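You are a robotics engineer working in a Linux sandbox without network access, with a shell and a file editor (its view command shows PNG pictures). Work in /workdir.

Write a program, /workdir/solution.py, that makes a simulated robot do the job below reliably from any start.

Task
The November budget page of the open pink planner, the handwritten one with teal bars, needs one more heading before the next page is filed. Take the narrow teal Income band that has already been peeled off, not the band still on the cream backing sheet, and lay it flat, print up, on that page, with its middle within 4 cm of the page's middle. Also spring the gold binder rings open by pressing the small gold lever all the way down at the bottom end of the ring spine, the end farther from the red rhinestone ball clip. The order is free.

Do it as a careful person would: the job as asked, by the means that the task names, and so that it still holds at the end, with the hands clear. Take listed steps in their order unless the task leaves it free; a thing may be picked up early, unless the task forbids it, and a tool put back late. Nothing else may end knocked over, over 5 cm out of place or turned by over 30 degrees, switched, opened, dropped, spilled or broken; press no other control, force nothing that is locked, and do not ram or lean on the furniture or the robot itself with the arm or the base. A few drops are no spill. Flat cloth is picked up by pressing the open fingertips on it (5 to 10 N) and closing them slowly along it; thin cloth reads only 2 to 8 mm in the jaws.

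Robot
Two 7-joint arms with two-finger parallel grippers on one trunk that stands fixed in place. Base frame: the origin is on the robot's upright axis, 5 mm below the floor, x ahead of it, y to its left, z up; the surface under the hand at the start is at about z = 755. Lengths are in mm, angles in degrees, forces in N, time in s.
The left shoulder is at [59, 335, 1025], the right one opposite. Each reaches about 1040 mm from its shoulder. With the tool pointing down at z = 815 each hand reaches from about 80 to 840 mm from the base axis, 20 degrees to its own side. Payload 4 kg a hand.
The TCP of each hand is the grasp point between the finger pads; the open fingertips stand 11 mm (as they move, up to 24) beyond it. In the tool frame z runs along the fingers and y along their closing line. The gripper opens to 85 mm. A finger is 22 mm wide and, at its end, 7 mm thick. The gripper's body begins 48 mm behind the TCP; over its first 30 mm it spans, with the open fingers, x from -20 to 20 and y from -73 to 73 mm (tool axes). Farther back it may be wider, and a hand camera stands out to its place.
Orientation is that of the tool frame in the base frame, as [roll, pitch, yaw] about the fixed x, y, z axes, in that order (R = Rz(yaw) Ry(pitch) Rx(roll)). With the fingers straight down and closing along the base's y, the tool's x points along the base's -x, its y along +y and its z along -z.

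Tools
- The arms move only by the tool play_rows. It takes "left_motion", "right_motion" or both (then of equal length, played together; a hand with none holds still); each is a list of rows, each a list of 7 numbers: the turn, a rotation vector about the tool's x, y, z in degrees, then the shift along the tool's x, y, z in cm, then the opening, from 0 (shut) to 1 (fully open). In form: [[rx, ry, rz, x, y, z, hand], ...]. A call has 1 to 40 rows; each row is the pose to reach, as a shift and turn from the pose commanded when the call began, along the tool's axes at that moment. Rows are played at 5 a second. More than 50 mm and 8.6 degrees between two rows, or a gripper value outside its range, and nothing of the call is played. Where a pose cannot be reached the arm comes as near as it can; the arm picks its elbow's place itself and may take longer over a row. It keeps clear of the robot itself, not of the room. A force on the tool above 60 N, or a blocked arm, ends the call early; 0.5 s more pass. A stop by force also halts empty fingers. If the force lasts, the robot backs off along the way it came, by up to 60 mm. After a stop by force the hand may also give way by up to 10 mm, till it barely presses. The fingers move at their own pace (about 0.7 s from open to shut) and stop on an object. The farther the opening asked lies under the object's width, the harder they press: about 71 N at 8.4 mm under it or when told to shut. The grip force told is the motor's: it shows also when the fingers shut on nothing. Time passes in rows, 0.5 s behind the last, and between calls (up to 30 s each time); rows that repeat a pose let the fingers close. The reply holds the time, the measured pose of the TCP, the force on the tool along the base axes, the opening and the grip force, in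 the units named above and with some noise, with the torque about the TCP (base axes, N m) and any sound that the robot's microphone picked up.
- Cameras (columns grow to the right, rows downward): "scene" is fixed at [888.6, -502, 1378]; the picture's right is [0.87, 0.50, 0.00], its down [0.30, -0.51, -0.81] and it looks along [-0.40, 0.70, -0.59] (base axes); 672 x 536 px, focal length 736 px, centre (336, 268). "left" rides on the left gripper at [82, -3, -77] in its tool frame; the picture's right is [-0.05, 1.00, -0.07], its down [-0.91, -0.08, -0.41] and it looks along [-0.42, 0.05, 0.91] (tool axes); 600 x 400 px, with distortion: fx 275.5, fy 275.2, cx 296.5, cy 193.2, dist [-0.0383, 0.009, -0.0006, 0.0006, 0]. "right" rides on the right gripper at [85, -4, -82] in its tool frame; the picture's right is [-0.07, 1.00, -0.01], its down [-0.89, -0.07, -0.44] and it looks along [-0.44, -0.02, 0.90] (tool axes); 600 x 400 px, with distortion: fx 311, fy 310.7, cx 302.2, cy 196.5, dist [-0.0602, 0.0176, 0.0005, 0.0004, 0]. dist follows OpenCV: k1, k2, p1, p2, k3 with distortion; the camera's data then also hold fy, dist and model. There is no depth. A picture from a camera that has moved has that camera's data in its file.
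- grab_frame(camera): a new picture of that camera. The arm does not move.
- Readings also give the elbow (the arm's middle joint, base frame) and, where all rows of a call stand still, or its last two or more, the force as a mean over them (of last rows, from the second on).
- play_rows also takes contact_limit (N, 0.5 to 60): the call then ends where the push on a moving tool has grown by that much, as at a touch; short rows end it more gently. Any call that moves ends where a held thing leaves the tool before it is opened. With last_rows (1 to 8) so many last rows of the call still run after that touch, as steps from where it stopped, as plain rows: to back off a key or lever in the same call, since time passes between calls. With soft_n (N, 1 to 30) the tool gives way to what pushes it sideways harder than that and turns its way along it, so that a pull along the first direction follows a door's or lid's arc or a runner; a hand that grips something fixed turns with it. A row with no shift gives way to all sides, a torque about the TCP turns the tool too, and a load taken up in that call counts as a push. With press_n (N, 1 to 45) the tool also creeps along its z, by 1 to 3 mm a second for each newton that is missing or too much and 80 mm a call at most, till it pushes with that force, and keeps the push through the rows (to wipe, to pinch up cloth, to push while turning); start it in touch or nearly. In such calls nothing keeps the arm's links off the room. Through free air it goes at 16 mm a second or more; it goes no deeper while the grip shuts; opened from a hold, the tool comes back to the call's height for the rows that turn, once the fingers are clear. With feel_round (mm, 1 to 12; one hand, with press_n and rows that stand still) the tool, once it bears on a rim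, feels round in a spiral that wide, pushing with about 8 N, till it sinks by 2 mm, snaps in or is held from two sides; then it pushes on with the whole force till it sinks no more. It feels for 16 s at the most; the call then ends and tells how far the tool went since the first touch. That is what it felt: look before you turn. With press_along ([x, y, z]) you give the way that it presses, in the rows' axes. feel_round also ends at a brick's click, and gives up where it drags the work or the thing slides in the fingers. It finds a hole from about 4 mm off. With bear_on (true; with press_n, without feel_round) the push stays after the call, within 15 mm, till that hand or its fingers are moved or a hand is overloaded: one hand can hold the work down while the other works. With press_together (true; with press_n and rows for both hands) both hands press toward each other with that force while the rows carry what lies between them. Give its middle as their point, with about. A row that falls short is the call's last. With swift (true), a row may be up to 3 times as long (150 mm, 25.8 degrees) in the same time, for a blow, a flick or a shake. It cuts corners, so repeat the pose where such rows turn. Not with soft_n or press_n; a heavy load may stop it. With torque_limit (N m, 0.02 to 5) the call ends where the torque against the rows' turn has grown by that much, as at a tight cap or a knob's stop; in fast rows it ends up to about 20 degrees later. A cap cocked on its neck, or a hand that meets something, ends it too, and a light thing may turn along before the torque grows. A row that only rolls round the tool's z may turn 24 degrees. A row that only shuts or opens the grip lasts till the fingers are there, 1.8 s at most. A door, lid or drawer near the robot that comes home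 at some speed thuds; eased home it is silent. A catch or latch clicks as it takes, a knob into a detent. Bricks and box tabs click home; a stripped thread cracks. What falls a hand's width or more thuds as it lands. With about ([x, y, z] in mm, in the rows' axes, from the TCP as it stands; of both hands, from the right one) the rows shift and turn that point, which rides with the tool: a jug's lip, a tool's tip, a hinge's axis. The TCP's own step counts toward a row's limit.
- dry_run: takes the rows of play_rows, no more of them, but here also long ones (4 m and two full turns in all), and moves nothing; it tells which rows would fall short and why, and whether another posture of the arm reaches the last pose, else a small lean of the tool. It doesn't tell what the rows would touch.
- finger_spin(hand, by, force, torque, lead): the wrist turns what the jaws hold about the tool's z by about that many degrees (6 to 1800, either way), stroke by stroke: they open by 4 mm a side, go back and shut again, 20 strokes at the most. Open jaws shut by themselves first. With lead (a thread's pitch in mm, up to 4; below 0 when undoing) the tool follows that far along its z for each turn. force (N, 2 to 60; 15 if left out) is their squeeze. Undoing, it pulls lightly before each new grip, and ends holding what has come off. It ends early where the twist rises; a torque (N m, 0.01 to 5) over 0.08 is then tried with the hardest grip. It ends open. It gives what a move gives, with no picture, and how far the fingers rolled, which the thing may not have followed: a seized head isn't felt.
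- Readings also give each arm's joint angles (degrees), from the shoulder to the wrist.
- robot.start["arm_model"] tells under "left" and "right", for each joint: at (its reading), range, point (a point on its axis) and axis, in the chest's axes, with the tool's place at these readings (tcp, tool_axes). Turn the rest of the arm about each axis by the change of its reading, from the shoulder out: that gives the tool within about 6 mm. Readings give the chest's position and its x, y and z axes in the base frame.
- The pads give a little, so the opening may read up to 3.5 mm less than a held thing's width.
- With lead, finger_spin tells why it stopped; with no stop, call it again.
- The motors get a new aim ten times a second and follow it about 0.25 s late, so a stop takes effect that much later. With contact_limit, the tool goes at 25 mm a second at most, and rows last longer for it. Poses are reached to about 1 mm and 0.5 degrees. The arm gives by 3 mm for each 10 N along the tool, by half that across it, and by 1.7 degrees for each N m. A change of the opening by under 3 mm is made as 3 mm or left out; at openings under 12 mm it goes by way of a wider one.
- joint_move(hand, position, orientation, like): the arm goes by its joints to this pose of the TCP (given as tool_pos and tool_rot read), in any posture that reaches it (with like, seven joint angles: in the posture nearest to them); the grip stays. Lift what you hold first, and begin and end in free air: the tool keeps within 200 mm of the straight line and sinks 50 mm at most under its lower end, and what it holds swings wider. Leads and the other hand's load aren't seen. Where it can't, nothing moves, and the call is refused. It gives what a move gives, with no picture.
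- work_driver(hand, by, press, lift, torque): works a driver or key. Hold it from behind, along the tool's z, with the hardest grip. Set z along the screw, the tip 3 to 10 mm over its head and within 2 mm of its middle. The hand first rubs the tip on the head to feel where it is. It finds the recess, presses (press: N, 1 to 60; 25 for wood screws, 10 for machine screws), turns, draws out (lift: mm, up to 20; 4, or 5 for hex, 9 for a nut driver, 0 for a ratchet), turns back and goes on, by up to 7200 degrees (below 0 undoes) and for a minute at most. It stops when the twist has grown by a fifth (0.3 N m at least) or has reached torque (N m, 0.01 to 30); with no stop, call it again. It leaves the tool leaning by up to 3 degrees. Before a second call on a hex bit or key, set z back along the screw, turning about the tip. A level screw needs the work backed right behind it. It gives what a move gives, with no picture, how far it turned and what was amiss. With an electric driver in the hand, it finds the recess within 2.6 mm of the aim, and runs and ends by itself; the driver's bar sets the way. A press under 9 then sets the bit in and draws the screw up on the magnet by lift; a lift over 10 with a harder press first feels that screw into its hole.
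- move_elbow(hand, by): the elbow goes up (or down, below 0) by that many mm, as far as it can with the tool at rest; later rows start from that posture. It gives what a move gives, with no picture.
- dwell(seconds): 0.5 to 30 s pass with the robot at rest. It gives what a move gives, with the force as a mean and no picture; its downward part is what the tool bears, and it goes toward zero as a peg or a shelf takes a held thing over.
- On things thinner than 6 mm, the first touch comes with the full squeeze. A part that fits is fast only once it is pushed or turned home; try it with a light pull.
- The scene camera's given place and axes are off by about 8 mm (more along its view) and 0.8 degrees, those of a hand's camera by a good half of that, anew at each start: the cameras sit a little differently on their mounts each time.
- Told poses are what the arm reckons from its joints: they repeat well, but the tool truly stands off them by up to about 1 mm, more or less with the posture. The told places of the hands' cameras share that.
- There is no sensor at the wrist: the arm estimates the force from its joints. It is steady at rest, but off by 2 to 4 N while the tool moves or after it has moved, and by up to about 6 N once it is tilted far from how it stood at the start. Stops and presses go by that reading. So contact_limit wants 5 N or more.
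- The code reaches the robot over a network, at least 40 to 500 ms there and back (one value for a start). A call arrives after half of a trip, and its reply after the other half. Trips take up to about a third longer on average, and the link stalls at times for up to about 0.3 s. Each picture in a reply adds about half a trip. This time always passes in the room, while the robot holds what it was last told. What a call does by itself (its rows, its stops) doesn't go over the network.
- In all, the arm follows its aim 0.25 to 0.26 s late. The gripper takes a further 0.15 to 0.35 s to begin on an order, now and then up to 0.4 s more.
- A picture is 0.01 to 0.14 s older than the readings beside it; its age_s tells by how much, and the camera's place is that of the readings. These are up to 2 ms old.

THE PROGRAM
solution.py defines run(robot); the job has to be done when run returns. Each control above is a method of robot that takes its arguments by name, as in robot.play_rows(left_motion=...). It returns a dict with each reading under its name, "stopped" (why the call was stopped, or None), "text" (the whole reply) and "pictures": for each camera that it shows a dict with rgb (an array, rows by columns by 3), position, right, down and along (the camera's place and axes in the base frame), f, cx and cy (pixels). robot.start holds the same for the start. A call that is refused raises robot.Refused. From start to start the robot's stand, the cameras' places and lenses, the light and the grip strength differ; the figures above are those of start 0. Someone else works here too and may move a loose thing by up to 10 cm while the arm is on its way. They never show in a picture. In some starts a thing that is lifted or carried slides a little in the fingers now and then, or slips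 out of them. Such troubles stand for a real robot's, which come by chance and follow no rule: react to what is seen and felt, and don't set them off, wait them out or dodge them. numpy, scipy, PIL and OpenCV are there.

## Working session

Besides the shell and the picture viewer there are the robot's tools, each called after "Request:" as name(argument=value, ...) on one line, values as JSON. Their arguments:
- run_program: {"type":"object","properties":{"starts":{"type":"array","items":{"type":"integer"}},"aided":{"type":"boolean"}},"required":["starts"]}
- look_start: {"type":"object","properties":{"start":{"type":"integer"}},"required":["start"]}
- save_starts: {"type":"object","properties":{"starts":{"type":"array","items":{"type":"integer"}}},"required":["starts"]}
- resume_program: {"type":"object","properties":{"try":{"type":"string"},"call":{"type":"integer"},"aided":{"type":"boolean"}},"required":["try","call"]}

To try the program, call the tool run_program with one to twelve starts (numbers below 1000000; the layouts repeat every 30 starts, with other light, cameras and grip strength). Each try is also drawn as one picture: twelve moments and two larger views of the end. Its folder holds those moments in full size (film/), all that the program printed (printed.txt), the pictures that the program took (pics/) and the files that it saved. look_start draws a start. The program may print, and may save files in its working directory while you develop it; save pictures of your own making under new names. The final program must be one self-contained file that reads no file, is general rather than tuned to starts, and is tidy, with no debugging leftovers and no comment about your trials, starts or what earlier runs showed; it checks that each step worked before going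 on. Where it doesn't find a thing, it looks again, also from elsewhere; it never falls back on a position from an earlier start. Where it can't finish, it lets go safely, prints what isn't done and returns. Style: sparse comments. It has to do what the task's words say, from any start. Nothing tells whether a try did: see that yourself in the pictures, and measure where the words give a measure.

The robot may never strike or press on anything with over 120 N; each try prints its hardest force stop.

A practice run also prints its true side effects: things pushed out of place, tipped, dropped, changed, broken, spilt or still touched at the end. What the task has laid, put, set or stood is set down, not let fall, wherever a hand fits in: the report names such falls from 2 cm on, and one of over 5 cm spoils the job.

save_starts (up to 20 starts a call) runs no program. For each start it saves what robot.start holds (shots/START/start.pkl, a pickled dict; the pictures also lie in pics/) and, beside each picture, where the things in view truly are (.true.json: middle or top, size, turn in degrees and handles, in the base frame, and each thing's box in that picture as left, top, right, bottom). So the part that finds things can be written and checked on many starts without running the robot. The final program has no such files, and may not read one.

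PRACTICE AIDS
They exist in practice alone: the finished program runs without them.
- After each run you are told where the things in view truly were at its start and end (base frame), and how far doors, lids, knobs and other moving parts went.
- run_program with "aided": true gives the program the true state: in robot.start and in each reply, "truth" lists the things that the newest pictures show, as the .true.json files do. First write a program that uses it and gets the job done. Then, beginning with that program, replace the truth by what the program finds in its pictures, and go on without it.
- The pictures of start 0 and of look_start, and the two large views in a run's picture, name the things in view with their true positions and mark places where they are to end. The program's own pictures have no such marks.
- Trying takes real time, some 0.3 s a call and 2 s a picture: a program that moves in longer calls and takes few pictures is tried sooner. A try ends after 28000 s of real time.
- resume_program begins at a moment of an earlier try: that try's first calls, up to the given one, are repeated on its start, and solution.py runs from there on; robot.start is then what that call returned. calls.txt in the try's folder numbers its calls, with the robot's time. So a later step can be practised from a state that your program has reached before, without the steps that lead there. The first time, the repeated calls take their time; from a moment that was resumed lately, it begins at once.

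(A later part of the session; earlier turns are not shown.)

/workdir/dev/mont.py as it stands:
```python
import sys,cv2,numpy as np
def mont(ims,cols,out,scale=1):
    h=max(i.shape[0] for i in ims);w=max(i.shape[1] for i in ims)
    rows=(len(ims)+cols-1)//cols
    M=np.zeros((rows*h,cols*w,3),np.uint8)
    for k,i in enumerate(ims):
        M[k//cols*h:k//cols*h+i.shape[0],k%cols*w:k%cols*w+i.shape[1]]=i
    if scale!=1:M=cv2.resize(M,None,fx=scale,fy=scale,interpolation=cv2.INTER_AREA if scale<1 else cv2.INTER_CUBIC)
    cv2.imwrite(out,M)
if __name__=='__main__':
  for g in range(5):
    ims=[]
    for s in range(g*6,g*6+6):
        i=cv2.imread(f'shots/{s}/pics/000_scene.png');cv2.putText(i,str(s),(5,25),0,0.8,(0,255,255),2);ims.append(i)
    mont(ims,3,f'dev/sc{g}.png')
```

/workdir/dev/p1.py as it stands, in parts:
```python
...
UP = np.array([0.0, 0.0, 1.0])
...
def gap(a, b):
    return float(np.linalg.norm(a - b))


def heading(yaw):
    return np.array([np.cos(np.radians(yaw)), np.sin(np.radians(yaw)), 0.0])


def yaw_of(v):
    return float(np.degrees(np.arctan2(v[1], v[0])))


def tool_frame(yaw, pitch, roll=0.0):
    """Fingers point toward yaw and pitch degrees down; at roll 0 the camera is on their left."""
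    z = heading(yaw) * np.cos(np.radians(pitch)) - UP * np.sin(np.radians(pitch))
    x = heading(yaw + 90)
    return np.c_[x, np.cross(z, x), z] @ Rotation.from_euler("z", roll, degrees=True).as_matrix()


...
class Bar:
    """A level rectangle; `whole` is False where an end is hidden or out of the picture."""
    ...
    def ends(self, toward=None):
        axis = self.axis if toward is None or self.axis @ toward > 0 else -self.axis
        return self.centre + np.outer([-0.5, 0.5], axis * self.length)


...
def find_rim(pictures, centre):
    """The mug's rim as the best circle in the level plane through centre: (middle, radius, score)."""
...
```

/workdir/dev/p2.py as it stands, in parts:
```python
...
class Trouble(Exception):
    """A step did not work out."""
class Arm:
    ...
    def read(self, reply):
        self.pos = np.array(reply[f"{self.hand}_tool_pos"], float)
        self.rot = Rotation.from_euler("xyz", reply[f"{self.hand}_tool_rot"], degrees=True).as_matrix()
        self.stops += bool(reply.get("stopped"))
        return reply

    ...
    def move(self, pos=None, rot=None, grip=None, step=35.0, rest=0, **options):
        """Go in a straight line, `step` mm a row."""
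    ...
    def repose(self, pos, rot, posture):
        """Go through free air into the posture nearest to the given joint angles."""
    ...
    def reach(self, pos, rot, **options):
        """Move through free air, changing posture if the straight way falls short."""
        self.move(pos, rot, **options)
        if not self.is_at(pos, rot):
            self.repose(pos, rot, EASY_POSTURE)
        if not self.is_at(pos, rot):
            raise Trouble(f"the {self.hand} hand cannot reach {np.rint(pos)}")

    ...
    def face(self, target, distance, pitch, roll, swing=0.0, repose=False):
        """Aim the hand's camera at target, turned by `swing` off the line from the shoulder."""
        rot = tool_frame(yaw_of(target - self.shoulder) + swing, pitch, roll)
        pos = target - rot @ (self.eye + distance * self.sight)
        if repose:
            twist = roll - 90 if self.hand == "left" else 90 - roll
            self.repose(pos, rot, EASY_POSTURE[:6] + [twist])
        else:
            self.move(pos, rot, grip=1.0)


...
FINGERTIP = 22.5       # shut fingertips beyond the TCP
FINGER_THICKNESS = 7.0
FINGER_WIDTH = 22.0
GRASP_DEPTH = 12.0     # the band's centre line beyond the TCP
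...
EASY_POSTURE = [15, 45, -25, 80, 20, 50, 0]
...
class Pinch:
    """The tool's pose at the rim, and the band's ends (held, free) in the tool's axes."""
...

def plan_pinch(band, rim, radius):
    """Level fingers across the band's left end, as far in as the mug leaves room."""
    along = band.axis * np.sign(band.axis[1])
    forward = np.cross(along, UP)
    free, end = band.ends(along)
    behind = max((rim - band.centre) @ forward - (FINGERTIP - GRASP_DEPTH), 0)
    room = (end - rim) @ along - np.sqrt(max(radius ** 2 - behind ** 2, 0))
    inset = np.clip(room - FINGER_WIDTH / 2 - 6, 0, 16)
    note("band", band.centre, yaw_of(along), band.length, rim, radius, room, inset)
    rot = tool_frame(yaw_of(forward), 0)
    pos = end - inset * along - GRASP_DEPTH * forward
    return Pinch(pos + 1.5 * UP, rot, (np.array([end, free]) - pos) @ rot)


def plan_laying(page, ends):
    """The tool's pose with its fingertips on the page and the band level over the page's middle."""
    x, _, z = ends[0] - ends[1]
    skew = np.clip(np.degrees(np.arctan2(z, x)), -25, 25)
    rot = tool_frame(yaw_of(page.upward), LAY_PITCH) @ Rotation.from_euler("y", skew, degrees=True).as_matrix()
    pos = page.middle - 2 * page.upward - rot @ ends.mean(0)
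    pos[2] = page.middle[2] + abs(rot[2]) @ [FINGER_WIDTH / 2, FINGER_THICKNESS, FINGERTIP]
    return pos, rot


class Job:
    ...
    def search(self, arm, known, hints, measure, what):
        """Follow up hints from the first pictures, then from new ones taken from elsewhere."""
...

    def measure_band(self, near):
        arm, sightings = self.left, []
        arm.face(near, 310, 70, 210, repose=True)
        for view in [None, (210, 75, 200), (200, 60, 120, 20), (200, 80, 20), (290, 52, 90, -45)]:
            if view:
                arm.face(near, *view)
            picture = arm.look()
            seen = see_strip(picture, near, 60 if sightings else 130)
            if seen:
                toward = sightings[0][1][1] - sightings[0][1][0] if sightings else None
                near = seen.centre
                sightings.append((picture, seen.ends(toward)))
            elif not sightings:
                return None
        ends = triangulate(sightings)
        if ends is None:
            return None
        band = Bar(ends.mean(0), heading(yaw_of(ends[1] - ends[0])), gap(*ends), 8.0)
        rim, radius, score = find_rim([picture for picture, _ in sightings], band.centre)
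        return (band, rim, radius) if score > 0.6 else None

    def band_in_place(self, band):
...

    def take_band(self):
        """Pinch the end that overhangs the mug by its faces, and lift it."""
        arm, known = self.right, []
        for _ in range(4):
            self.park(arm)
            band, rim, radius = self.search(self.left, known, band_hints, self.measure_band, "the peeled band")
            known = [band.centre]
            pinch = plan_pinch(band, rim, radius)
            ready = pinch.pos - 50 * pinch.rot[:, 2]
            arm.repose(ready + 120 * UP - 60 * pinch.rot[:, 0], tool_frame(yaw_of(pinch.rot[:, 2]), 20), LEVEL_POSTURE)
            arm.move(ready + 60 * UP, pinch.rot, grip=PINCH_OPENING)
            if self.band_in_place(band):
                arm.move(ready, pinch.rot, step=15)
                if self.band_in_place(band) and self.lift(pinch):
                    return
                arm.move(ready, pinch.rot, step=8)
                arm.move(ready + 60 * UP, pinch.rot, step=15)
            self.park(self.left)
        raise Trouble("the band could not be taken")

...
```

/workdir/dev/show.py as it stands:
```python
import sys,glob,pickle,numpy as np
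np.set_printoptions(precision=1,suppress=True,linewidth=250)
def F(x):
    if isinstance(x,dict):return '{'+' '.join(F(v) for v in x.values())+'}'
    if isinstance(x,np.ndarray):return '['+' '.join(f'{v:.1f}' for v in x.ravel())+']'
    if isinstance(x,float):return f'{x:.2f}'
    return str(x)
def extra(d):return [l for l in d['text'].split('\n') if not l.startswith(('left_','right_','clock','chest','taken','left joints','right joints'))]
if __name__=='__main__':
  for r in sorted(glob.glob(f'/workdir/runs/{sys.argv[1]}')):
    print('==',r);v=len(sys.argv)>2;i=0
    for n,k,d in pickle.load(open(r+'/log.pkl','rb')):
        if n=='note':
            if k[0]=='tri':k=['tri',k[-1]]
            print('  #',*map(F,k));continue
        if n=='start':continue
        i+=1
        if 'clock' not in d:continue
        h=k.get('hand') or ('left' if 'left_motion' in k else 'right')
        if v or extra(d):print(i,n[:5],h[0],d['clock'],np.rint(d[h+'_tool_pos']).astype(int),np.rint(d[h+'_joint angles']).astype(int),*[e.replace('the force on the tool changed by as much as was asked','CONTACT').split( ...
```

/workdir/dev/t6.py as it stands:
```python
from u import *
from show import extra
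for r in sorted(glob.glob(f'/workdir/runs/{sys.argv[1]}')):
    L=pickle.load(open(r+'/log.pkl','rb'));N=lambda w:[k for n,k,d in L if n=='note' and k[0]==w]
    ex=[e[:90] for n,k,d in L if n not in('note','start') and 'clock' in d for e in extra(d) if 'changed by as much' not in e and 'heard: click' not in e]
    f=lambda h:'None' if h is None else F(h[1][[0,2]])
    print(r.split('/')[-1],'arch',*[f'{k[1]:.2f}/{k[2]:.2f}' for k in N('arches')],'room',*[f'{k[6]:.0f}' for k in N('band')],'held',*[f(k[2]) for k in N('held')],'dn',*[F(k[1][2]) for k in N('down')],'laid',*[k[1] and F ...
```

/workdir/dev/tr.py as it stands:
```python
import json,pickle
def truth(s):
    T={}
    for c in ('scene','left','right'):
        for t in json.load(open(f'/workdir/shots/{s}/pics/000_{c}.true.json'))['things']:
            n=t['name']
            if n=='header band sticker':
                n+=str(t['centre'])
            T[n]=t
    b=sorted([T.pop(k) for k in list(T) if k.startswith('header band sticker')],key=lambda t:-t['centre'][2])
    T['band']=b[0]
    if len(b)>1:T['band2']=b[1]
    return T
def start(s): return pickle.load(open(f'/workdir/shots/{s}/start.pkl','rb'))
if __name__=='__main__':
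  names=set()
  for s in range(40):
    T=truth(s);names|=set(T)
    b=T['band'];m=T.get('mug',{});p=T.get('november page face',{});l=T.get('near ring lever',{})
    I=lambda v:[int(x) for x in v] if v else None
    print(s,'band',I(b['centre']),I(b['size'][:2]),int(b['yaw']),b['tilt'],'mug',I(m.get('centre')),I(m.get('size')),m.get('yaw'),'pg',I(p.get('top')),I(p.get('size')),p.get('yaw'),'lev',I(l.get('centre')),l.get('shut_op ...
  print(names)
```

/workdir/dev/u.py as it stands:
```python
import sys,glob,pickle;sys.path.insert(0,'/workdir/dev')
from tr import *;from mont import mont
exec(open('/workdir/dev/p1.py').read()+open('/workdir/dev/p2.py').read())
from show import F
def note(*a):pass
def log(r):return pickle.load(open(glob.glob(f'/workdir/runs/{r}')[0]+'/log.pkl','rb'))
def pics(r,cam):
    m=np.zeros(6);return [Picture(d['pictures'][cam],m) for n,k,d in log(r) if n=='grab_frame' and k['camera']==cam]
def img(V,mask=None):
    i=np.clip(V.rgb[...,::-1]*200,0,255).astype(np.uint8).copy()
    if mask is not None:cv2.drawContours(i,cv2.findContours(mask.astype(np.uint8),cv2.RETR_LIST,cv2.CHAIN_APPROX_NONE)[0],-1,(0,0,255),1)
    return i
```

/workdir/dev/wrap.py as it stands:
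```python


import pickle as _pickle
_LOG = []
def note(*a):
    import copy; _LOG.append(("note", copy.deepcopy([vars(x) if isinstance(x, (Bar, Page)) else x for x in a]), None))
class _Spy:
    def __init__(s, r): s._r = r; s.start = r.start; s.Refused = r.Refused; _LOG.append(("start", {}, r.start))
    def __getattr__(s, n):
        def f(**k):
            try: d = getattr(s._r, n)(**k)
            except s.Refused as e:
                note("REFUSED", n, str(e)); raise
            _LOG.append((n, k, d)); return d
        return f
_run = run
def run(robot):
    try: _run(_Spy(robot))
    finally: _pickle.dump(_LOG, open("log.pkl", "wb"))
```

View /workdir/runs/011_start18028/film.png

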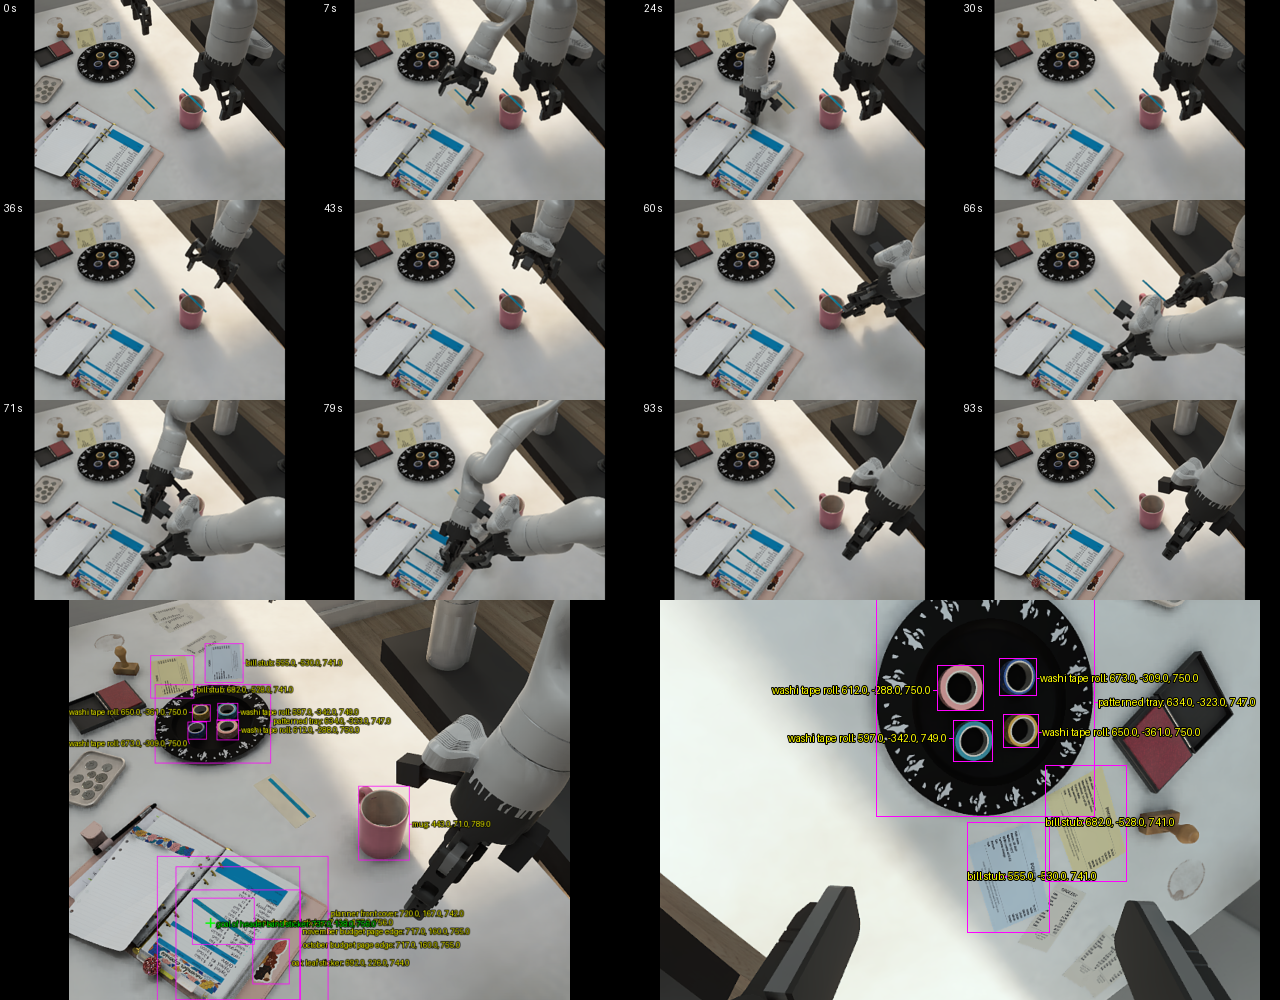

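```bash
cd /workdir/dev; python3 - <<'E'
from u import *
for s in range(30):
    T=truth(s);b=T['band'];m=T.get('mug')
    if not m:continue
    a=-heading(m['yaw']);f=np.cross(a,UP);d=np.array(b['centre'])-m['centre']
    r=m['size'][1]/2;rim=m['size'][0]/2-r
    print(s,'along-from-rim %.0f across %.0f'%(d@a-rim,d@f),'dyaw',b['yaw']-m['yaw'],m['size'],b['size'])
E
python3 - <<'E'
import sys,glob;sys.path.insert(0,'/workdir/dev')
from mont import *
fs=sorted(glob.glob('/workdir/runs/011_start18028/pics/*left.png'))
ims=[cv2.imread(f) for f in (fs[2],fs[3],fs[7],fs[9])]
mont(ims,2,'/workdir/dev/a.png',1.0)
E
```

```text
0 along-from-rim 9 across -0 dyaw 0.0 [118.0, 80.0, 96.0] [124.0, 8.0, 0.0]
1 along-from-rim 10 across 0 dyaw 0.0 [121.0, 82.0, 99.0] [124.0, 8.0, 0.0]
5 along-from-rim -6 across -17 dyaw 7.0 [107.0, 72.0, 96.0] [124.0, 8.0, 0.0]
6 along-from-rim 9 across 0 dyaw 0.0 [118.0, 79.0, 99.0] [124.0, 8.0, 0.0]
7 along-from-rim 9 across 0 dyaw 0.0 [113.0, 76.0, 92.0] [124.0, 8.0, 0.0]
8 along-from-rim 9 across 1 dyaw 0.0 [123.0, 83.0, 93.0] [124.0, 8.0, 0.0]
10 along-from-rim 9 across 1 dyaw 0.0 [111.0, 75.0, 93.0] [124.0, 8.0, 0.0]
11 along-from-rim 9 across 0 dyaw 0.0 [112.0, 75.0, 88.0] [124.0, 8.0, 0.0]
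12 along-from-rim 9 across -1 dyaw 0.0 [113.0, 76.0, 88.0] [124.0, 8.0, 0.0]
13 along-from-rim -3 across -12 dyaw 15.0 [110.0, 74.0, 100.0] [124.0, 8.0, 0.0]
15 along-from-rim 13 across 2 dyaw -9.0 [119.0, 80.0, 99.0] [124.0, 8.0, 0.0]
16 along-from-rim 9 across -0 dyaw 0.0 [107.0, 72.0, 91.0] [124.0, 8.0, 0.0]
17 along-from-rim 9 across -0 dyaw 0.0 [114.0, 77.0, 91.0] [124.0, 8.0, 0.0]
18 along-from-rim 9 across 0 dyaw 0.0 [118.0, 80.0, 103.0] [124.0, 8.0, 0.0]
19 along-from-rim 9 across -0 dyaw 0.0 [122.0, 82.0, 92.0] [124.0, 8.0, 0.0]
23 along-from-rim 25 across 27 dyaw -11.0 [125.0, 84.0, 101.0] [124.0, 8.0, 0.0]
26 along-from-rim 16 across 5 dyaw -1.0 [117.0, 79.0, 102.0] [124.0, 8.0, 0.0]
```

View /workdir/dev/a.png

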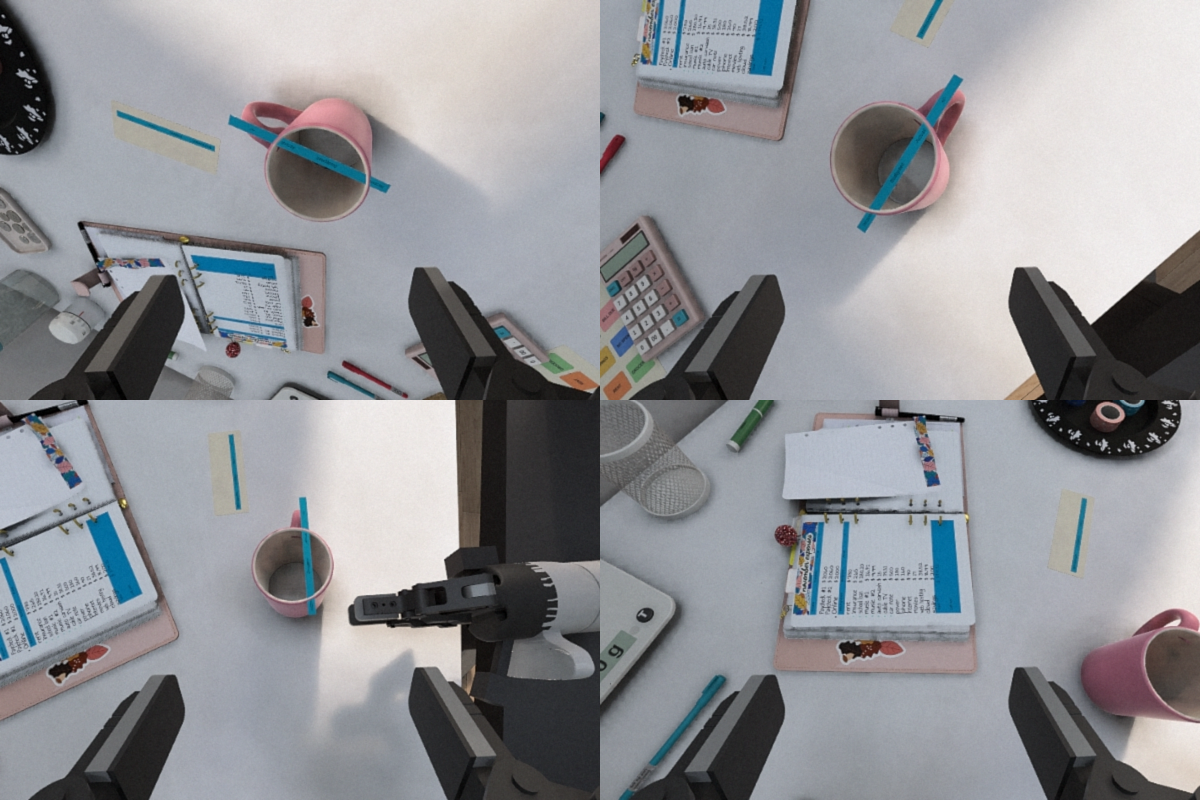

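```bash
cd /workdir/dev; python3 - <<'E'
s=open('p2.py').read()
a=s.index("def plan_pinch(");b=s.index("def plan_laying(")
s=s[:a]+'''def overhang(band, rim, radius):
    """How much of the band's left end level fingers can reach across without touching the mug."""
    behind = max((rim - band.centre) @ np.cross(band.axis, UP) - (FINGERTIP - GRASP_DEPTH), 0)
    return float((band.ends()[1] - rim) @ band.axis - np.sqrt(max(radius ** 2 - behind ** 2, 0)))


def plan_pinch(band, room):
    free, end = band.ends()
    forward = np.cross(band.axis, UP)
    rot = tool_frame(yaw_of(forward), 0)
    pos = end - min(room - FINGER_WIDTH / 2 - 6, 16) * band.axis - GRASP_DEPTH * forward
    return Pinch(pos + 1.5 * UP, rot, (np.array([end, free]) - pos) @ rot)


'''+s[b:]
s=s.replace('''        band = Bar(ends.mean(0), heading(yaw_of(ends[1] - ends[0])), gap(*ends), 8.0)
        rim, radius, score = find_rim([picture for picture, _ in sightings], band.centre)
        return (band, rim, radius) if score > 0.6 else None
''','''        right_end, left_end = sorted(ends, key=lambda end: end[1])
        band = Bar(ends.mean(0), heading(yaw_of(left_end - right_end)), gap(*ends), width)
        rim, radius, score = find_rim([picture for picture, _ in sightings], band.centre)
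        note("band", band.centre, yaw_of(band.axis), band.length, rim, radius, overhang(band, rim, radius), score)
        return (band, overhang(band, rim, radius)) if score > 0.6 else None
''')
s=s.replace("                near = seen.centre\n","                near, width = seen.centre, seen.width\n")
s=s.replace('''    def measure_band(self, near):
''','''    def measure_band(self, near):
        """The band on the mug's rim, with its axis to the left, and its overhang."""
''')
s=s.replace('''            band, rim, radius = self.search(self.left, known, band_hints, self.measure_band, "the peeled band")
            known = [band.centre]
            pinch = plan_pinch(band, rim, radius)
''','''            band, room = self.search(self.left, known, band_hints, self.measure_band, "the peeled band")
            known = [band.centre]
            if room < 15:
                self.slide_out(band, 28 - room)
                continue
            pinch = plan_pinch(band, room)
''')
s=s.replace('''        arm, known = self.right, []
        for _ in range(4):''','''        arm, known = self.right, []
        for _ in range(5):''')
s=s.replace('''    def take_band(self):''','''    def slide_out(self, band, by):
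        """Push the band lengthwise by its right end till its left end sticks out far enough."""
        arm, rot = self.left, tool_frame(yaw_of(-band.axis), 90)
        touch = band.ends()[0] - 5 * UP - FINGER_THICKNESS * band.axis + FINGERTIP * UP
        arm.reach(touch - 8 * band.axis + 45 * UP, rot, grip=0.0)
        if not arm.move(touch - 8 * band.axis, rot, step=5, contact_limit=8)["stopped"]:
            arm.move(touch + by * band.axis, rot, step=2, contact_limit=8)
            arm.move(arm.pos - 5 * band.axis, rot)
        arm.move(arm.pos + 150 * UP, rot)

    def take_band(self):''')
s=s.replace('''            self.repose(pos, rot, EASY_POSTURE[:6] + [twist])
        else:
            self.move(pos, rot, grip=1.0)
''','''            self.repose(pos, rot, EASY_POSTURE[:6] + [twist])
        self.move(pos, rot, grip=1.0)
''')
open('p2.py','w').write(s)
E
cat > inject.py <<'E'

# ---- dev only: exercise the fallback paths, chosen by where the page truly is
_run2 = run
def run(robot):
    global see_held, band_hints, page_hints
    top=[t for t in robot.start["truth"] if t["name"]=="header band sticker" and t["centre"][2]>800]
    x=top[0]["centre"][0] if top else 0
    mode={455:"blind",466:"push",483:"abort",472:"miss"}.get(int(x),"none")
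    print("mode",mode,x)
    n={"held":0,"ph":0,"bh":0,"mb":0}
    if mode=="blind":
        sh,bh,ph=see_held,band_hints,page_hints
        def see_held(*a):
            n["held"]+=1; return None if n["held"] in (1,2,3,5,6) else sh(*a)
        def band_hints(p):
            n["bh"]+=1; r=bh(p); note("bh",r); return [] if n["bh"]<6 else r
        def page_hints(p):
            n["ph"]+=1; r=ph(p); note("ph",r); return [] if n["ph"]<6 else r
    if mode in("push","miss"):
        mb=Job.measure_band
        def measure_band(self,near):
            r=mb(self,near); n["mb"]+=1
            if n["mb"]==1 and mode=="push":
                band,room=r
                arm, rot = self.left, tool_frame(yaw_of(-band.axis), 90)
                touch = band.ends()[1] - 5 * UP + FINGER_THICKNESS * band.axis + FINGERTIP * UP
                arm.reach(touch + 8 * band.axis + 45 * UP, rot, grip=0.0)
                arm.move(touch + 8 * band.axis, rot, step=5)
                arm.move(touch - (room-3) * band.axis, rot, step=2)
                arm.move(touch, rot);arm.move(touch+150*UP, rot)
                r=mb(self,near)
            return r
        Job.measure_band=measure_band
    if mode=="miss":
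        lf=Job.lift
        def lift(self,pinch):
            if n["mb"]==1: pinch.pos=pinch.pos+35*pinch.rot[:,0]; self.right.move(pinch.pos-50*pinch.rot[:,2]); pinch.ends=pinch.ends-[35,0,0]
            return lf(self,pinch)
        Job.lift=lift
    if mode=="abort":
        def lay_band(self): raise Trouble("injected")
        Job.lay_band=lay_band
    _run2(robot)
E
cd ..; cat dev/p1.py dev/p2.py dev/wrap.py dev/inject.py > solution.py; python3 -c "import solution"
```

```text
(no output)
```

Request:
run_program(starts=[28,10,11,12,18], aided=true)

```text
start 28: the program ran to its end; ended at 143 s after 76 calls; force stops 0; side effects: none; picture: runs/012_start28/film.png
truly, at the start (base frame, mm): header band sticker middle [430.0, 75.0, 837.0], turned -77.0 degrees; november page face top [737.0, 138.0, 756.0], turned -55.0 degrees; near ring lever middle [695.0, 8.0, 752.0], turned to 0.0 degrees (shut 0.0, open 27.0); minus key middle [554.0, 408.0, 755.0], slid to -0.0 (shut 0.0, open 2.0); plus key middle [533.0, 410.0, 755.0], slid to -0.0 (shut 0.0, open 2.0); times key middle [575.0, 405.0, 755.0], slid to -0.0 (shut 0.0, open 2.0); equals key middle [511.0, 413.0, 755.0], slid to -0.0 (shut 0.0, open 2.0); divide key middle [597.0, 402.0, 755.0], slid to -0.0 (shut 0.0, open 2.0); six key middle [557.0, 431.0, 755.0], slid to -0.0 (shut 0.0, open 2.0); three key middle [536.0, 434.0, 755.0], slid to -0.0 (shut 0.0, open 2.0); nine key middle [578.0, 428.0, 755.0], slid to -0.0 (shut 0.0, open 2.0); point key middle [514.0, 437.0, 755.0], slid to -0.0 (shut 0.0, open 2.0); percent key middle [600.0, 425.0, 755.0], slid to -0.0 (shut 0.0, open 2.0); five key middle [560.0, 454.0, 755.0], slid to -0.0 (shut 0.0, open 2.0);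 two key middle [539.0, 457.0, 755.0], slid to -0.0 (shut 0.0, open 2.0); eight key middle [581.0, 452.0, 755.0], slid to -0.0 (shut 0.0, open 2.0)
truly, at the end (base frame, mm): header band sticker middle [739.0, 136.0, 756.0], turned -59.0 degrees; november page face top [738.0, 138.0, 756.0], turned -55.0 degrees; near ring lever middle [694.0, 8.0, 747.0], turned to 27.0 degrees (shut 0.0, open 27.0); plus key middle [533.0, 410.0, 755.0], slid to -0.0 (shut 0.0, open 2.0); equals key middle [511.0, 413.0, 755.0], slid to -0.0 (shut 0.0, open 2.0); minus key middle [554.0, 408.0, 755.0], slid to -0.0 (shut 0.0, open 2.0); times key middle [575.0, 405.0, 755.0], slid to -0.0 (shut 0.0, open 2.0); washi tape roll middle [597.0, -342.0, 749.0], turned -40.0 degrees; divide key middle [597.0, 402.0, 755.0], slid to -0.0 (shut 0.0, open 2.0); three key middle [536.0, 434.0, 755.0], slid to -0.0 (shut 0.0, open 2.0); point key middle [514.0, 437.0, 755.0], slid to -0.0 (shut 0.0, open 2.0); six key middle [557.0, 431.0, 755.0], slid to -0.0 (shut 0.0, open 2.0); nine key middle [578.0, 428.0, 755.0], slid to -0.0 (shut 0.0, open 2.0); washi tape roll middle [612.0, -288.0, 750.0], turned -90.0 degrees; percent key middle [600.0, 425.0, 755.0], slid to -0.0 (shut 0.0, open 2.0); two key middle [539.0, 457.0, 755.0], slid to -0.0 (shut 0.0, open 2.0)
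truly, parts that move: near ring lever turns from 0 (shut) to 27 (open) degrees: 0 at the start, 0 to 27 on the way, 27 at the end; minus key slides from 0 (shut) to 2 (open) mm: -0 at the start, -0 to -0 on the way, -0 at the end; plus key slides from 0 (shut) to 2 (open) mm: -0 at the start, -0 to -0 on the way, -0 at the end; times key slides from 0 (shut) to 2 (open) mm: -0 at the start, -0 to -0 on the way, -0 at the end; equals key slides from 0 (shut) to 2 (open) mm: -0 at the start, -0 to -0 on the way, -0 at the end; divide key slides from 0 (shut) to 2 (open) mm: -0 at the start, -0 to -0 on the way, -0 at the end; six key slides from 0 (shut) to 2 (open) mm: -0 at the start, -0 to -0 on the way, -0 at the end; three key slides from 0 (shut) to 2 (open) mm: -0 at the start, -0 to -0 on the way, -0 at the end
mode none 430.0
Done: opening the rings
Done: laying the band on the page
Done: clearing the hands

start 10: the program ran to its end; ended at 217 s after 113 calls; force stops 0; side effects: none; picture: runs/012_start10/film.png
truly, at the start (base frame, mm): header band sticker middle [455.0, 11.0, 841.0], turned -91.0 degrees; november page face top [753.0, 26.0, 763.0], turned -60.0 degrees; near ring lever middle [700.0, -100.0, 759.0], turned to 0.0 degrees (shut 0.0, open 27.0); header band sticker middle [542.0, -160.0, 748.0], turned -87.0 degrees; header backing sheet middle [552.0, -161.0, 748.0], turned -87.0 degrees; mug middle [454.0, -16.0, 794.0], turned -91.0 degrees; equals key middle [504.0, 267.0, 763.0], slid to -0.0 (shut 0.0, open 2.0); plus key middle [524.0, 258.0, 763.0], slid to -0.0 (shut 0.0, open 2.0); point key middle [514.0, 289.0, 763.0], slid to -0.0 (shut 0.0, open 2.0); minus key middle [543.0, 249.0, 763.0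], slid to -0.0 (shut 0.0, open 2.0); three key middle [534.0, 280.0, 763.0], slid to -0.0 (shut 0.0, open 2.0); six key middle [553.0, 271.0, 763.0], slid to -0.0 (shut 0.0, open 2.0); double zero key middle [524.0, 310.0, 763.0], slid to -0.0 (shut 0.0, open 2.0); times key middle [563.0, 240.0, 763.0], slid to -0.0 (shut 0.0, open 2.0); two key middle [544.0, 301.0, 763.0], slid to -0.0 (shut 0.0, open 2.0); nine key middle [573.0, 262.0, 763.0], slid to -0.0 (shut 0.0, open 2.0)
truly, at the end (base frame, mm): header band sticker middle [753.0, 27.0, 763.0], turned -63.0 degrees; november page face top [753.0, 26.0, 763.0], turned -60.0 degrees; near ring lever middle [699.0, -101.0, 755.0], turned to 27.0 degrees (shut 0.0, open 27.0); zero key middle [534.0, 331.0, 763.0], slid to -0.0 (shut 0.0, open 2.0); double zero key middle [524.0, 310.0, 763.0], slid to -0.0 (shut 0.0, open 2.0); one key middle [553.0, 322.0, 763.0], slid to -0.0 (shut 0.0, open 2.0); two key middle [544.0, 301.0, 763.0], slid to -0.0 (shut 0.0, open 2.0); point key middle [514.0, 289.0, 763.0], slid to -0.0 (shut 0.0, open 2.0); three key middle [534.0, 280.0, 763.0], slid to -0.0 (shut 0.0, open 2.0); four key middle [573.0, 313.0, 763.0], slid to -0.0 (shut 0.0, open 2.0); five key middle [563.0, 292.0, 763.0], slid to -0.0 (shut 0.0, open 2.0); equals key middle [504.0, 267.0, 763.0], slid to -0.0 (shut 0.0, open 2.0); six key middle [553.0, 271.0, 763.0], slid to -0.0 (shut 0.0, open 2.0); plus key middle [524.0, 258.0, 763.0], slid to -0.0 (shut 0.0, open 2.0); seven key middle [592.0, 304.0, 763.0], slid to -0.0 (shut 0.0, open 2.0); eight key middle [583.0, 283.0, 763.0], slid to -0.0 (shut 0.0, open 2.0)
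truly, parts that move: near ring lever turns from 0 (shut) to 27 (open) degrees: 0 at the start, 0 to 27 on the way, 27 at the end; equals key slides from 0 (shut) to 2 (open) mm: -0 at the start, -0 to -0 on the way, -0 at the end; plus key slides from 0 (shut) to 2 (open) mm: -0 at the start, -0 to -0 on the way, -0 at the end; point key slides from 0 (shut) to 2 (open) mm: -0 at the start, -0 to -0 on the way, -0 at the end; minus key slides from 0 (shut) to 2 (open) mm: -0 at the start, -0 to -0 on the way, -0 at the end; three key slides from 0 (shut) to 2 (open) mm: -0 at the start, -0 to -0 on the way, -0 at the end; six key slides from 0 (shut) to 2 (open) mm: -0 at the start, -0 to -0 on the way, -0 at the end; double zero key slides from 0 (shut) to 2 (open) mm: -0 at the start, -0 to -0 on the way, -0 at the end
mode blind 455.0
Done: opening the rings
Done: laying the band on the page
Done: clearing the hands

start 11: the program ran to its end; ended at 163 s after 92 calls; force stops 0; side effects: none; picture: runs/012_start11/film.png
truly, at the start (base frame, mm): header band sticker middle [466.0, 75.0, 847.0], turned -94.0 degrees; november page face top [764.0, 74.0, 774.0], turned -63.0 degrees; near ring lever middle [704.0, -50.0, 770.0], turned to 0.0 degrees (shut 0.0, open 27.0); header band sticker middle [543.0, -101.0, 760.0], turned -90.0 degrees; header backing sheet middle [553.0, -101.0, 759.0], turned -90.0 degrees; washi tape roll middle [601.0, -272.0, 769.0], turned -82.0 degrees; mug middle [464.0, 48.0, 803.0], turned -94.0 degrees; equals key middle [552.0, 332.0, 774.0], slid to -0.0 (shut 0.0, open 2.0); plus key middle [572.0, 338.0, 774.0], slid to -0.0 (shut 0.0, open 2.0); point key middle [545.0, 354.0, 774.0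], slid to -0.0 (shut 0.0, open 2.0); patterned tray middle [625.0, -301.0, 766.0], turned -51.0 degrees; washi tape roll middle [659.0, -284.0, 768.0], turned 68.0 degrees; washi tape roll middle [595.0, -323.0, 768.0], turned -32.0 degrees; three key middle [565.0, 360.0, 774.0], slid to -0.0 (shut 0.0, open 2.0); minus key middle [593.0, 344.0, 774.0], slid to -0.0 (shut 0.0, open 2.0); double zero key middle [538.0, 377.0, 774.0], slid to -0.0 (shut 0.0, open 2.0)
truly, at the end (base frame, mm): header band sticker middle [763.0, 75.0, 775.0], turned -66.0 degrees; november page face top [764.0, 74.0, 774.0], turned -63.0 degrees; near ring lever middle [703.0, -50.0, 766.0], turned to 27.0 degrees (shut 0.0, open 27.0); equals key middle [552.0, 332.0, 774.0], slid to -0.0 (shut 0.0, open 2.0); point key middle [545.0, 354.0, 774.0], slid to -0.0 (shut 0.0, open 2.0); double zero key middle [538.0, 377.0, 774.0], slid to -0.0 (shut 0.0, open 2.0); plus key middle [572.0, 338.0, 774.0], slid to -0.0 (shut 0.0, open 2.0); three key middle [565.0, 360.0, 774.0], slid to -0.0 (shut 0.0, open 2.0); two key middle [559.0, 383.0, 774.0], slid to -0.0 (shut 0.0, open 2.0); zero key middle [531.0, 399.0, 774.0], slid to -0.0 (shut 0.0, open 2.0); minus key middle [593.0, 344.0, 774.0], slid to -0.0 (shut 0.0, open 2.0); six key middle [586.0, 366.0, 774.0], slid to -0.0 (shut 0.0, open 2.0); one key middle [552.0, 405.0, 774.0], slid to -0.0 (shut 0.0, open 2.0); five key middle [579.0, 389.0, 774.0], slid to -0.0 (shut 0.0, open 2.0); times key middle [613.0, 350.0, 774.0], slid to -0.0 (shut 0.0, open 2.0); washi tape roll middle [595.0, -323.0, 768.0], turned -32.0 degrees
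truly, parts that move: near ring lever turns from 0 (shut) to 27 (open) degrees: 0 at the start, 0 to 27 on the way, 27 at the end; equals key slides from 0 (shut) to 2 (open) mm: -0 at the start, -0 to -0 on the way, -0 at the end; plus key slides from 0 (shut) to 2 (open) mm: -0 at the start, -0 to -0 on the way, -0 at the end; point key slides from 0 (shut) to 2 (open) mm: -0 at the start, -0 to -0 on the way, -0 at the end; three key slides from 0 (shut) to 2 (open) mm: -0 at the start, -0 to -0 on the way, -0 at the end; minus key slides from 0 (shut) to 2 (open) mm: -0 at the start, -0 to -0 on the way, -0 at the end; double zero key slides from 0 (shut) to 2 (open) mm: -0 at the start, -0 to -0 on the way, -0 at the end; november budget page edge turns from -50 (shut) to 50 (open) degrees: 0 at the start, 0 to 0.1 on the way, 0 at the end
mode push 466.0
Done: opening the rings
Done: laying the band on the page
Done: clearing the hands

start 12: the program ran to its end; ended at 119 s after 54 calls; force stops 0; side effects: none; picture: runs/012_start12/film.png
truly, at the start (base frame, mm): header band sticker middle [483.0, -37.0, 844.0], turned -96.0 degrees; november page face top [782.0, -45.0, 771.0], turned -65.0 degrees; near ring lever middle [719.0, -167.0, 767.0], turned to 0.0 degrees (shut 0.0, open 27.0); header band sticker middle [556.0, -214.0, 756.0], turned -92.0 degrees; header backing sheet middle [566.0, -215.0, 756.0], turned -92.0 degrees; mug middle [481.0, -64.0, 800.0], turned -96.0 degrees; minus key middle [598.0, 239.0, 771.0], slid to -0.0 (shut 0.0, open 2.0); plus key middle [589.0, 258.0, 771.0], slid to -0.0 (shut 0.0, open 2.0); times key middle [608.0, 220.0, 771.0], slid to -0.0 (shut 0.0, open 2.0); equals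 key middle [579.0, 277.0, 771.0], slid to -0.0 (shut 0.0, open 2.0); divide key middle [618.0, 201.0, 771.0], slid to -0.0 (shut 0.0, open 2.0); six key middle [619.0, 250.0, 771.0], slid to -0.0 (shut 0.0, open 2.0); three key middle [609.0, 269.0, 771.0], slid to -0.0 (shut 0.0, open 2.0); nine key middle [629.0, 230.0, 771.0], slid to -0.0 (shut 0.0, open 2.0); point key middle [600.0, 288.0, 771.0], slid to -0.0 (shut 0.0, open 2.0); percent key middle [639.0, 211.0, 771.0], slid to -0.0 (shut 0.0, open 2.0)
truly, at the end (base frame, mm): header band sticker middle [483.0, -36.0, 844.0], turned -96.0 degrees; november page face top [782.0, -45.0, 771.0], turned -65.0 degrees; near ring lever middle [718.0, -167.0, 763.0], turned to 27.0 degrees (shut 0.0, open 27.0); equals key middle [579.0, 277.0, 771.0], slid to -0.0 (shut 0.0, open 2.0); point key middle [600.0, 288.0, 771.0], slid to -0.0 (shut 0.0, open 2.0); plus key middle [589.0, 258.0, 771.0], slid to -0.0 (shut 0.0, open 2.0); double zero key middle [621.0, 299.0, 771.0], slid to -0.0 (shut 0.0, open 2.0); three key middle [609.0, 269.0, 771.0], slid to -0.0 (shut 0.0, open 2.0); minus key middle [598.0, 239.0, 771.0], slid to -0.0 (shut 0.0, open 2.0); two key middle [630.0, 279.0, 771.0], slid to -0.0 (shut 0.0, open 2.0); zero key middle [642.0, 309.0, 771.0], slid to -0.0 (shut 0.0, open 2.0); six key middle [619.0, 250.0, 771.0], slid to -0.0 (shut 0.0, open 2.0); one key middle [651.0, 290.0, 771.0], slid to -0.0 (shut 0.0, open 2.0); five key middle [640.0, 260.0, 771.0], slid to -0.0 (shut 0.0, open 2.0); times key middle [608.0, 220.0, 771.0], slid to -0.0 (shut 0.0, open 2.0); header band sticker middle [556.0, -214.0, 756.0], turned -92.0 degrees
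truly, parts that move: near ring lever turns from 0 (shut) to 27 (open) degrees: 0 at the start, 0 to 27 on the way, 27 at the end; minus key slides from 0 (shut) to 2 (open) mm: -0 at the start, -0 to -0 on the way, -0 at the end; plus key slides from 0 (shut) to 2 (open) mm: -0 at the start, -0 to -0 on the way, -0 at the end; times key slides from 0 (shut) to 2 (open) mm: -0 at the start, -0 to -0 on the way, -0 at the end; equals key slides from 0 (shut) to 2 (open) mm: -0 at the start, -0 to -0 on the way, -0 at the end; divide key slides from 0 (shut) to 2 (open) mm: -0 at the start, -0 to -0 on the way, -0 at the end; six key slides from 0 (shut) to 2 (open) mm: -0 at the start, -0 to -0 on the way, -0 at the end; three key slides from 0 (shut) to 2 (open) mm: -0 at the start, -0 to -0 on the way, -0 at the end
mode abort 483.0
Done: opening the rings
Not done: laying the band on the page (injected)
Done: clearing the hands

start 18: the program ran to its end; ended at 182 s after 88 calls; force stops 0; side effects: none; picture: runs/012_start18/film.png
truly, at the start (base frame, mm): header band sticker middle [472.0, 87.0, 846.0], turned -90.0 degrees; november page face top [770.0, 107.0, 759.0], turned -59.0 degrees; near ring lever middle [719.0, -20.0, 755.0], turned to 0.0 degrees (shut 0.0, open 27.0); header band sticker middle [562.0, -83.0, 744.0], turned -86.0 degrees; header backing sheet middle [572.0, -83.0, 744.0], turned -86.0 degrees; washi tape roll middle [635.0, -249.0, 753.0], turned -70.0 degrees; washi tape roll middle [639.0, -301.0, 753.0], turned -20.0 degrees; patterned tray middle [665.0, -273.0, 750.0], turned -39.0 degrees; mug middle [472.0, 59.0, 795.0], turned -90.0 degrees; washi tape roll middle [694.0, -249.0, 752.0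], turned 80.0 degrees; equals key middle [582.0, 287.0, 759.0], slid to -0.0 (shut 0.0, open 2.0); point key middle [582.0, 311.0, 759.0], slid to -0.0 (shut 0.0, open 2.0); double zero key middle [581.0, 334.0, 759.0], slid to -0.0 (shut 0.0, open 2.0); zero key middle [581.0, 358.0, 759.0], slid to -0.0 (shut 0.0, open 2.0); plus key middle [603.0, 287.0, 759.0], slid to -0.0 (shut 0.0, open 2.0); three key middle [603.0, 311.0, 759.0], slid to -0.0 (shut 0.0, open 2.0)
truly, at the end (base frame, mm): header band sticker middle [771.0, 109.0, 759.0], turned -63.0 degrees; november page face top [772.0, 109.0, 759.0], turned -59.0 degrees; near ring lever middle [721.0, -19.0, 751.0], turned to 27.0 degrees (shut 0.0, open 27.0); double zero key middle [581.0, 334.0, 759.0], slid to -0.0 (shut 0.0, open 2.0); point key middle [582.0, 311.0, 759.0], slid to -0.0 (shut 0.0, open 2.0); zero key middle [581.0, 358.0, 759.0], slid to -0.0 (shut 0.0, open 2.0); equals key middle [582.0, 287.0, 759.0], slid to -0.0 (shut 0.0, open 2.0); two key middle [603.0, 334.0, 759.0], slid to -0.0 (shut 0.0, open 2.0); three key middle [603.0, 311.0, 759.0], slid to -0.0 (shut 0.0, open 2.0); one key middle [603.0, 358.0, 759.0], slid to -0.0 (shut 0.0, open 2.0); plus key middle [603.0, 287.0, 759.0], slid to -0.0 (shut 0.0, open 2.0); five key middle [624.0, 334.0, 759.0], slid to -0.0 (shut 0.0, open 2.0); six key middle [625.0, 311.0, 759.0], slid to -0.0 (shut 0.0, open 2.0); four key middle [624.0, 358.0, 759.0], slid to -0.0 (shut 0.0, open 2.0); minus key middle [625.0, 287.0, 759.0], slid to -0.0 (shut 0.0, open 2.0); eight key middle [646.0, 335.0, 759.0], slid to -0.0 (shut 0.0, open 2.0)
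truly, parts that move: near ring lever turns from 0 (shut) to 27 (open) degrees: 0 at the start, 0 to 27 on the way, 27 at the end; equals key slides from 0 (shut) to 2 (open) mm: -0 at the start, -0 to -0 on the way, -0 at the end; point key slides from 0 (shut) to 2 (open) mm: -0 at the start, -0 to -0 on the way, -0 at the end; double zero key slides from 0 (shut) to 2 (open) mm: -0 at the start, -0 to -0 on the way, -0 at the end; zero key slides from 0 (shut) to 2 (open) mm: -0 at the start, -0 to -0 on the way, -0 at the end; plus key slides from 0 (shut) to 2 (open) mm: -0 at the start, -0 to -0 on the way, -0 at the end; three key slides from 0 (shut) to 2 (open) mm: -0 at the start, -0 to -0 on the way, -0 at the end; leaf strip first bend turns from -100 (shut) to 150 (open) degrees: 14.9 at the start, 14.9 to 15 on the way, 15 at the end
mode miss 472.0
Done: opening the rings
Done: laying the band on the page
Done: clearing the hands
```

```bash
cd /workdir/dev; cat > t7.py <<'E'
from u import *
for r in sorted(glob.glob(f'/workdir/runs/{sys.argv[1]}')):
    last={};i=0;out=[]
    for n,k,d in pickle.load(open(r+'/log.pkl','rb')):
        if n=='note':continue
        for t in d.get('truth',[]):
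            if t['name'] in('mug','november page face'):
                p=np.array(t.get('centre') or t['top'])
                if t['name'] in last and gap(p,last[t['name']])>0.5:out.append((t['name'][:3],i,F(p-last[t['name']]),d.get('right_contact_force')))
                last[t['name']]=p
        i+=1
    if out:print(r.split('/')[-1],out)
E
python3 t7.py '01[012]_*'; python3 t6.py '012_*' | cut -c1-330; python3 show.py 012_start18 v | sed -n 7,16p
```

```text
010_start9 [('nov', 44, '[0.0 0.0 -1.0]', [0.9, 2.3, 0.0]), ('nov', 45, '[0.0 0.0 1.0]', [-0.8, 3.1, 1.4]), ('nov', 46, '[0.0 0.0 -1.0]', [0.6, 0.9, 3.5]), ('nov', 47, '[0.0 0.0 1.0]', [0.6, 3.7, 0.3])]
011_start15027 [('mug', 35, '[0.0 0.0 1.0]', [0.0, 2.2, 0.7])]
011_start300002 [('nov', 46, '[0.0 0.0 -1.0]', [-2.0, -0.6, 1.8]), ('nov', 47, '[0.0 0.0 1.0]', [-1.5, 0.2, 0.3]), ('nov', 48, '[0.0 0.0 -1.0]', [-1.8, -0.1, 3.2]), ('nov', 49, '[0.0 0.0 1.0]', [-3.5, -0.3, 0.3])]
012_start18 [('nov', 14, '[2.0 2.0 0.0]', [-0.7, -0.4, 1.8])]
012_start28 [('nov', 14, '[1.0 0.0 0.0]', [-2.9, -1.2, 2.8])]
012_start10 arch 0.36/0.01 room 34 35 held None [-106.3 12.4] None dn 0.00 laid 122.50 [] [] 3
012_start11 arch 0.29/0.01 room 32 -4 30 held [-108.3 11.8] [-110.8 12.5] dn -1.40 laid 122.50 [] [] 3
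012_start12 arch 0.31/0.01 room 32 held [-108.5 11.9] [-111.5 12.6] dn laid [] [] 2
012_start18 arch 0.26/0.01 room 30 30 held [-119.3 8.4] [-109.6 12.5] [-110.9 13.5] dn -0.86 laid 123.00 [] [] 3
012_start28 arch 0.34/0.01 room 11 26 held [-114.1 12.3] [-110.1 12.2] dn -1.95 laid 122.50 [] [] 3
  # tri [0.7 0.3 0.4 0.3 0.4]
  # page [718.5 -19.1 753.5] [767.5 105.1 758.6]
11 play_ r 20.1 [697 -32 832] [ 17  56 -16  61  14  50  91]
13 play_ r 23.7 [710 -26 783] [ 18  61 -15  59  14  46  91]
14 play_ r 28.8 [711 -25 774] [ 18  62 -15  59  15  46  90] heard: click stopped in row 21 (right hand): CONTACT
15 play_ r 30.7 [696 -32 833] [ 17  56 -16  61  14  50  91]
  # arches 0.26 0.01 [719.6 -17.0 749.5]
17 play_ r 33.3 [ 696  -32 1005] [ 18  48 -18  43  13  75  93]
18 play_ r 36.3 [ 521 -330 1024] [ -5   9  -5 105   1  46  59]
19 joint l 46.3 [ 392  112 1045] [-25   2 -60 109   4  50 114]
```

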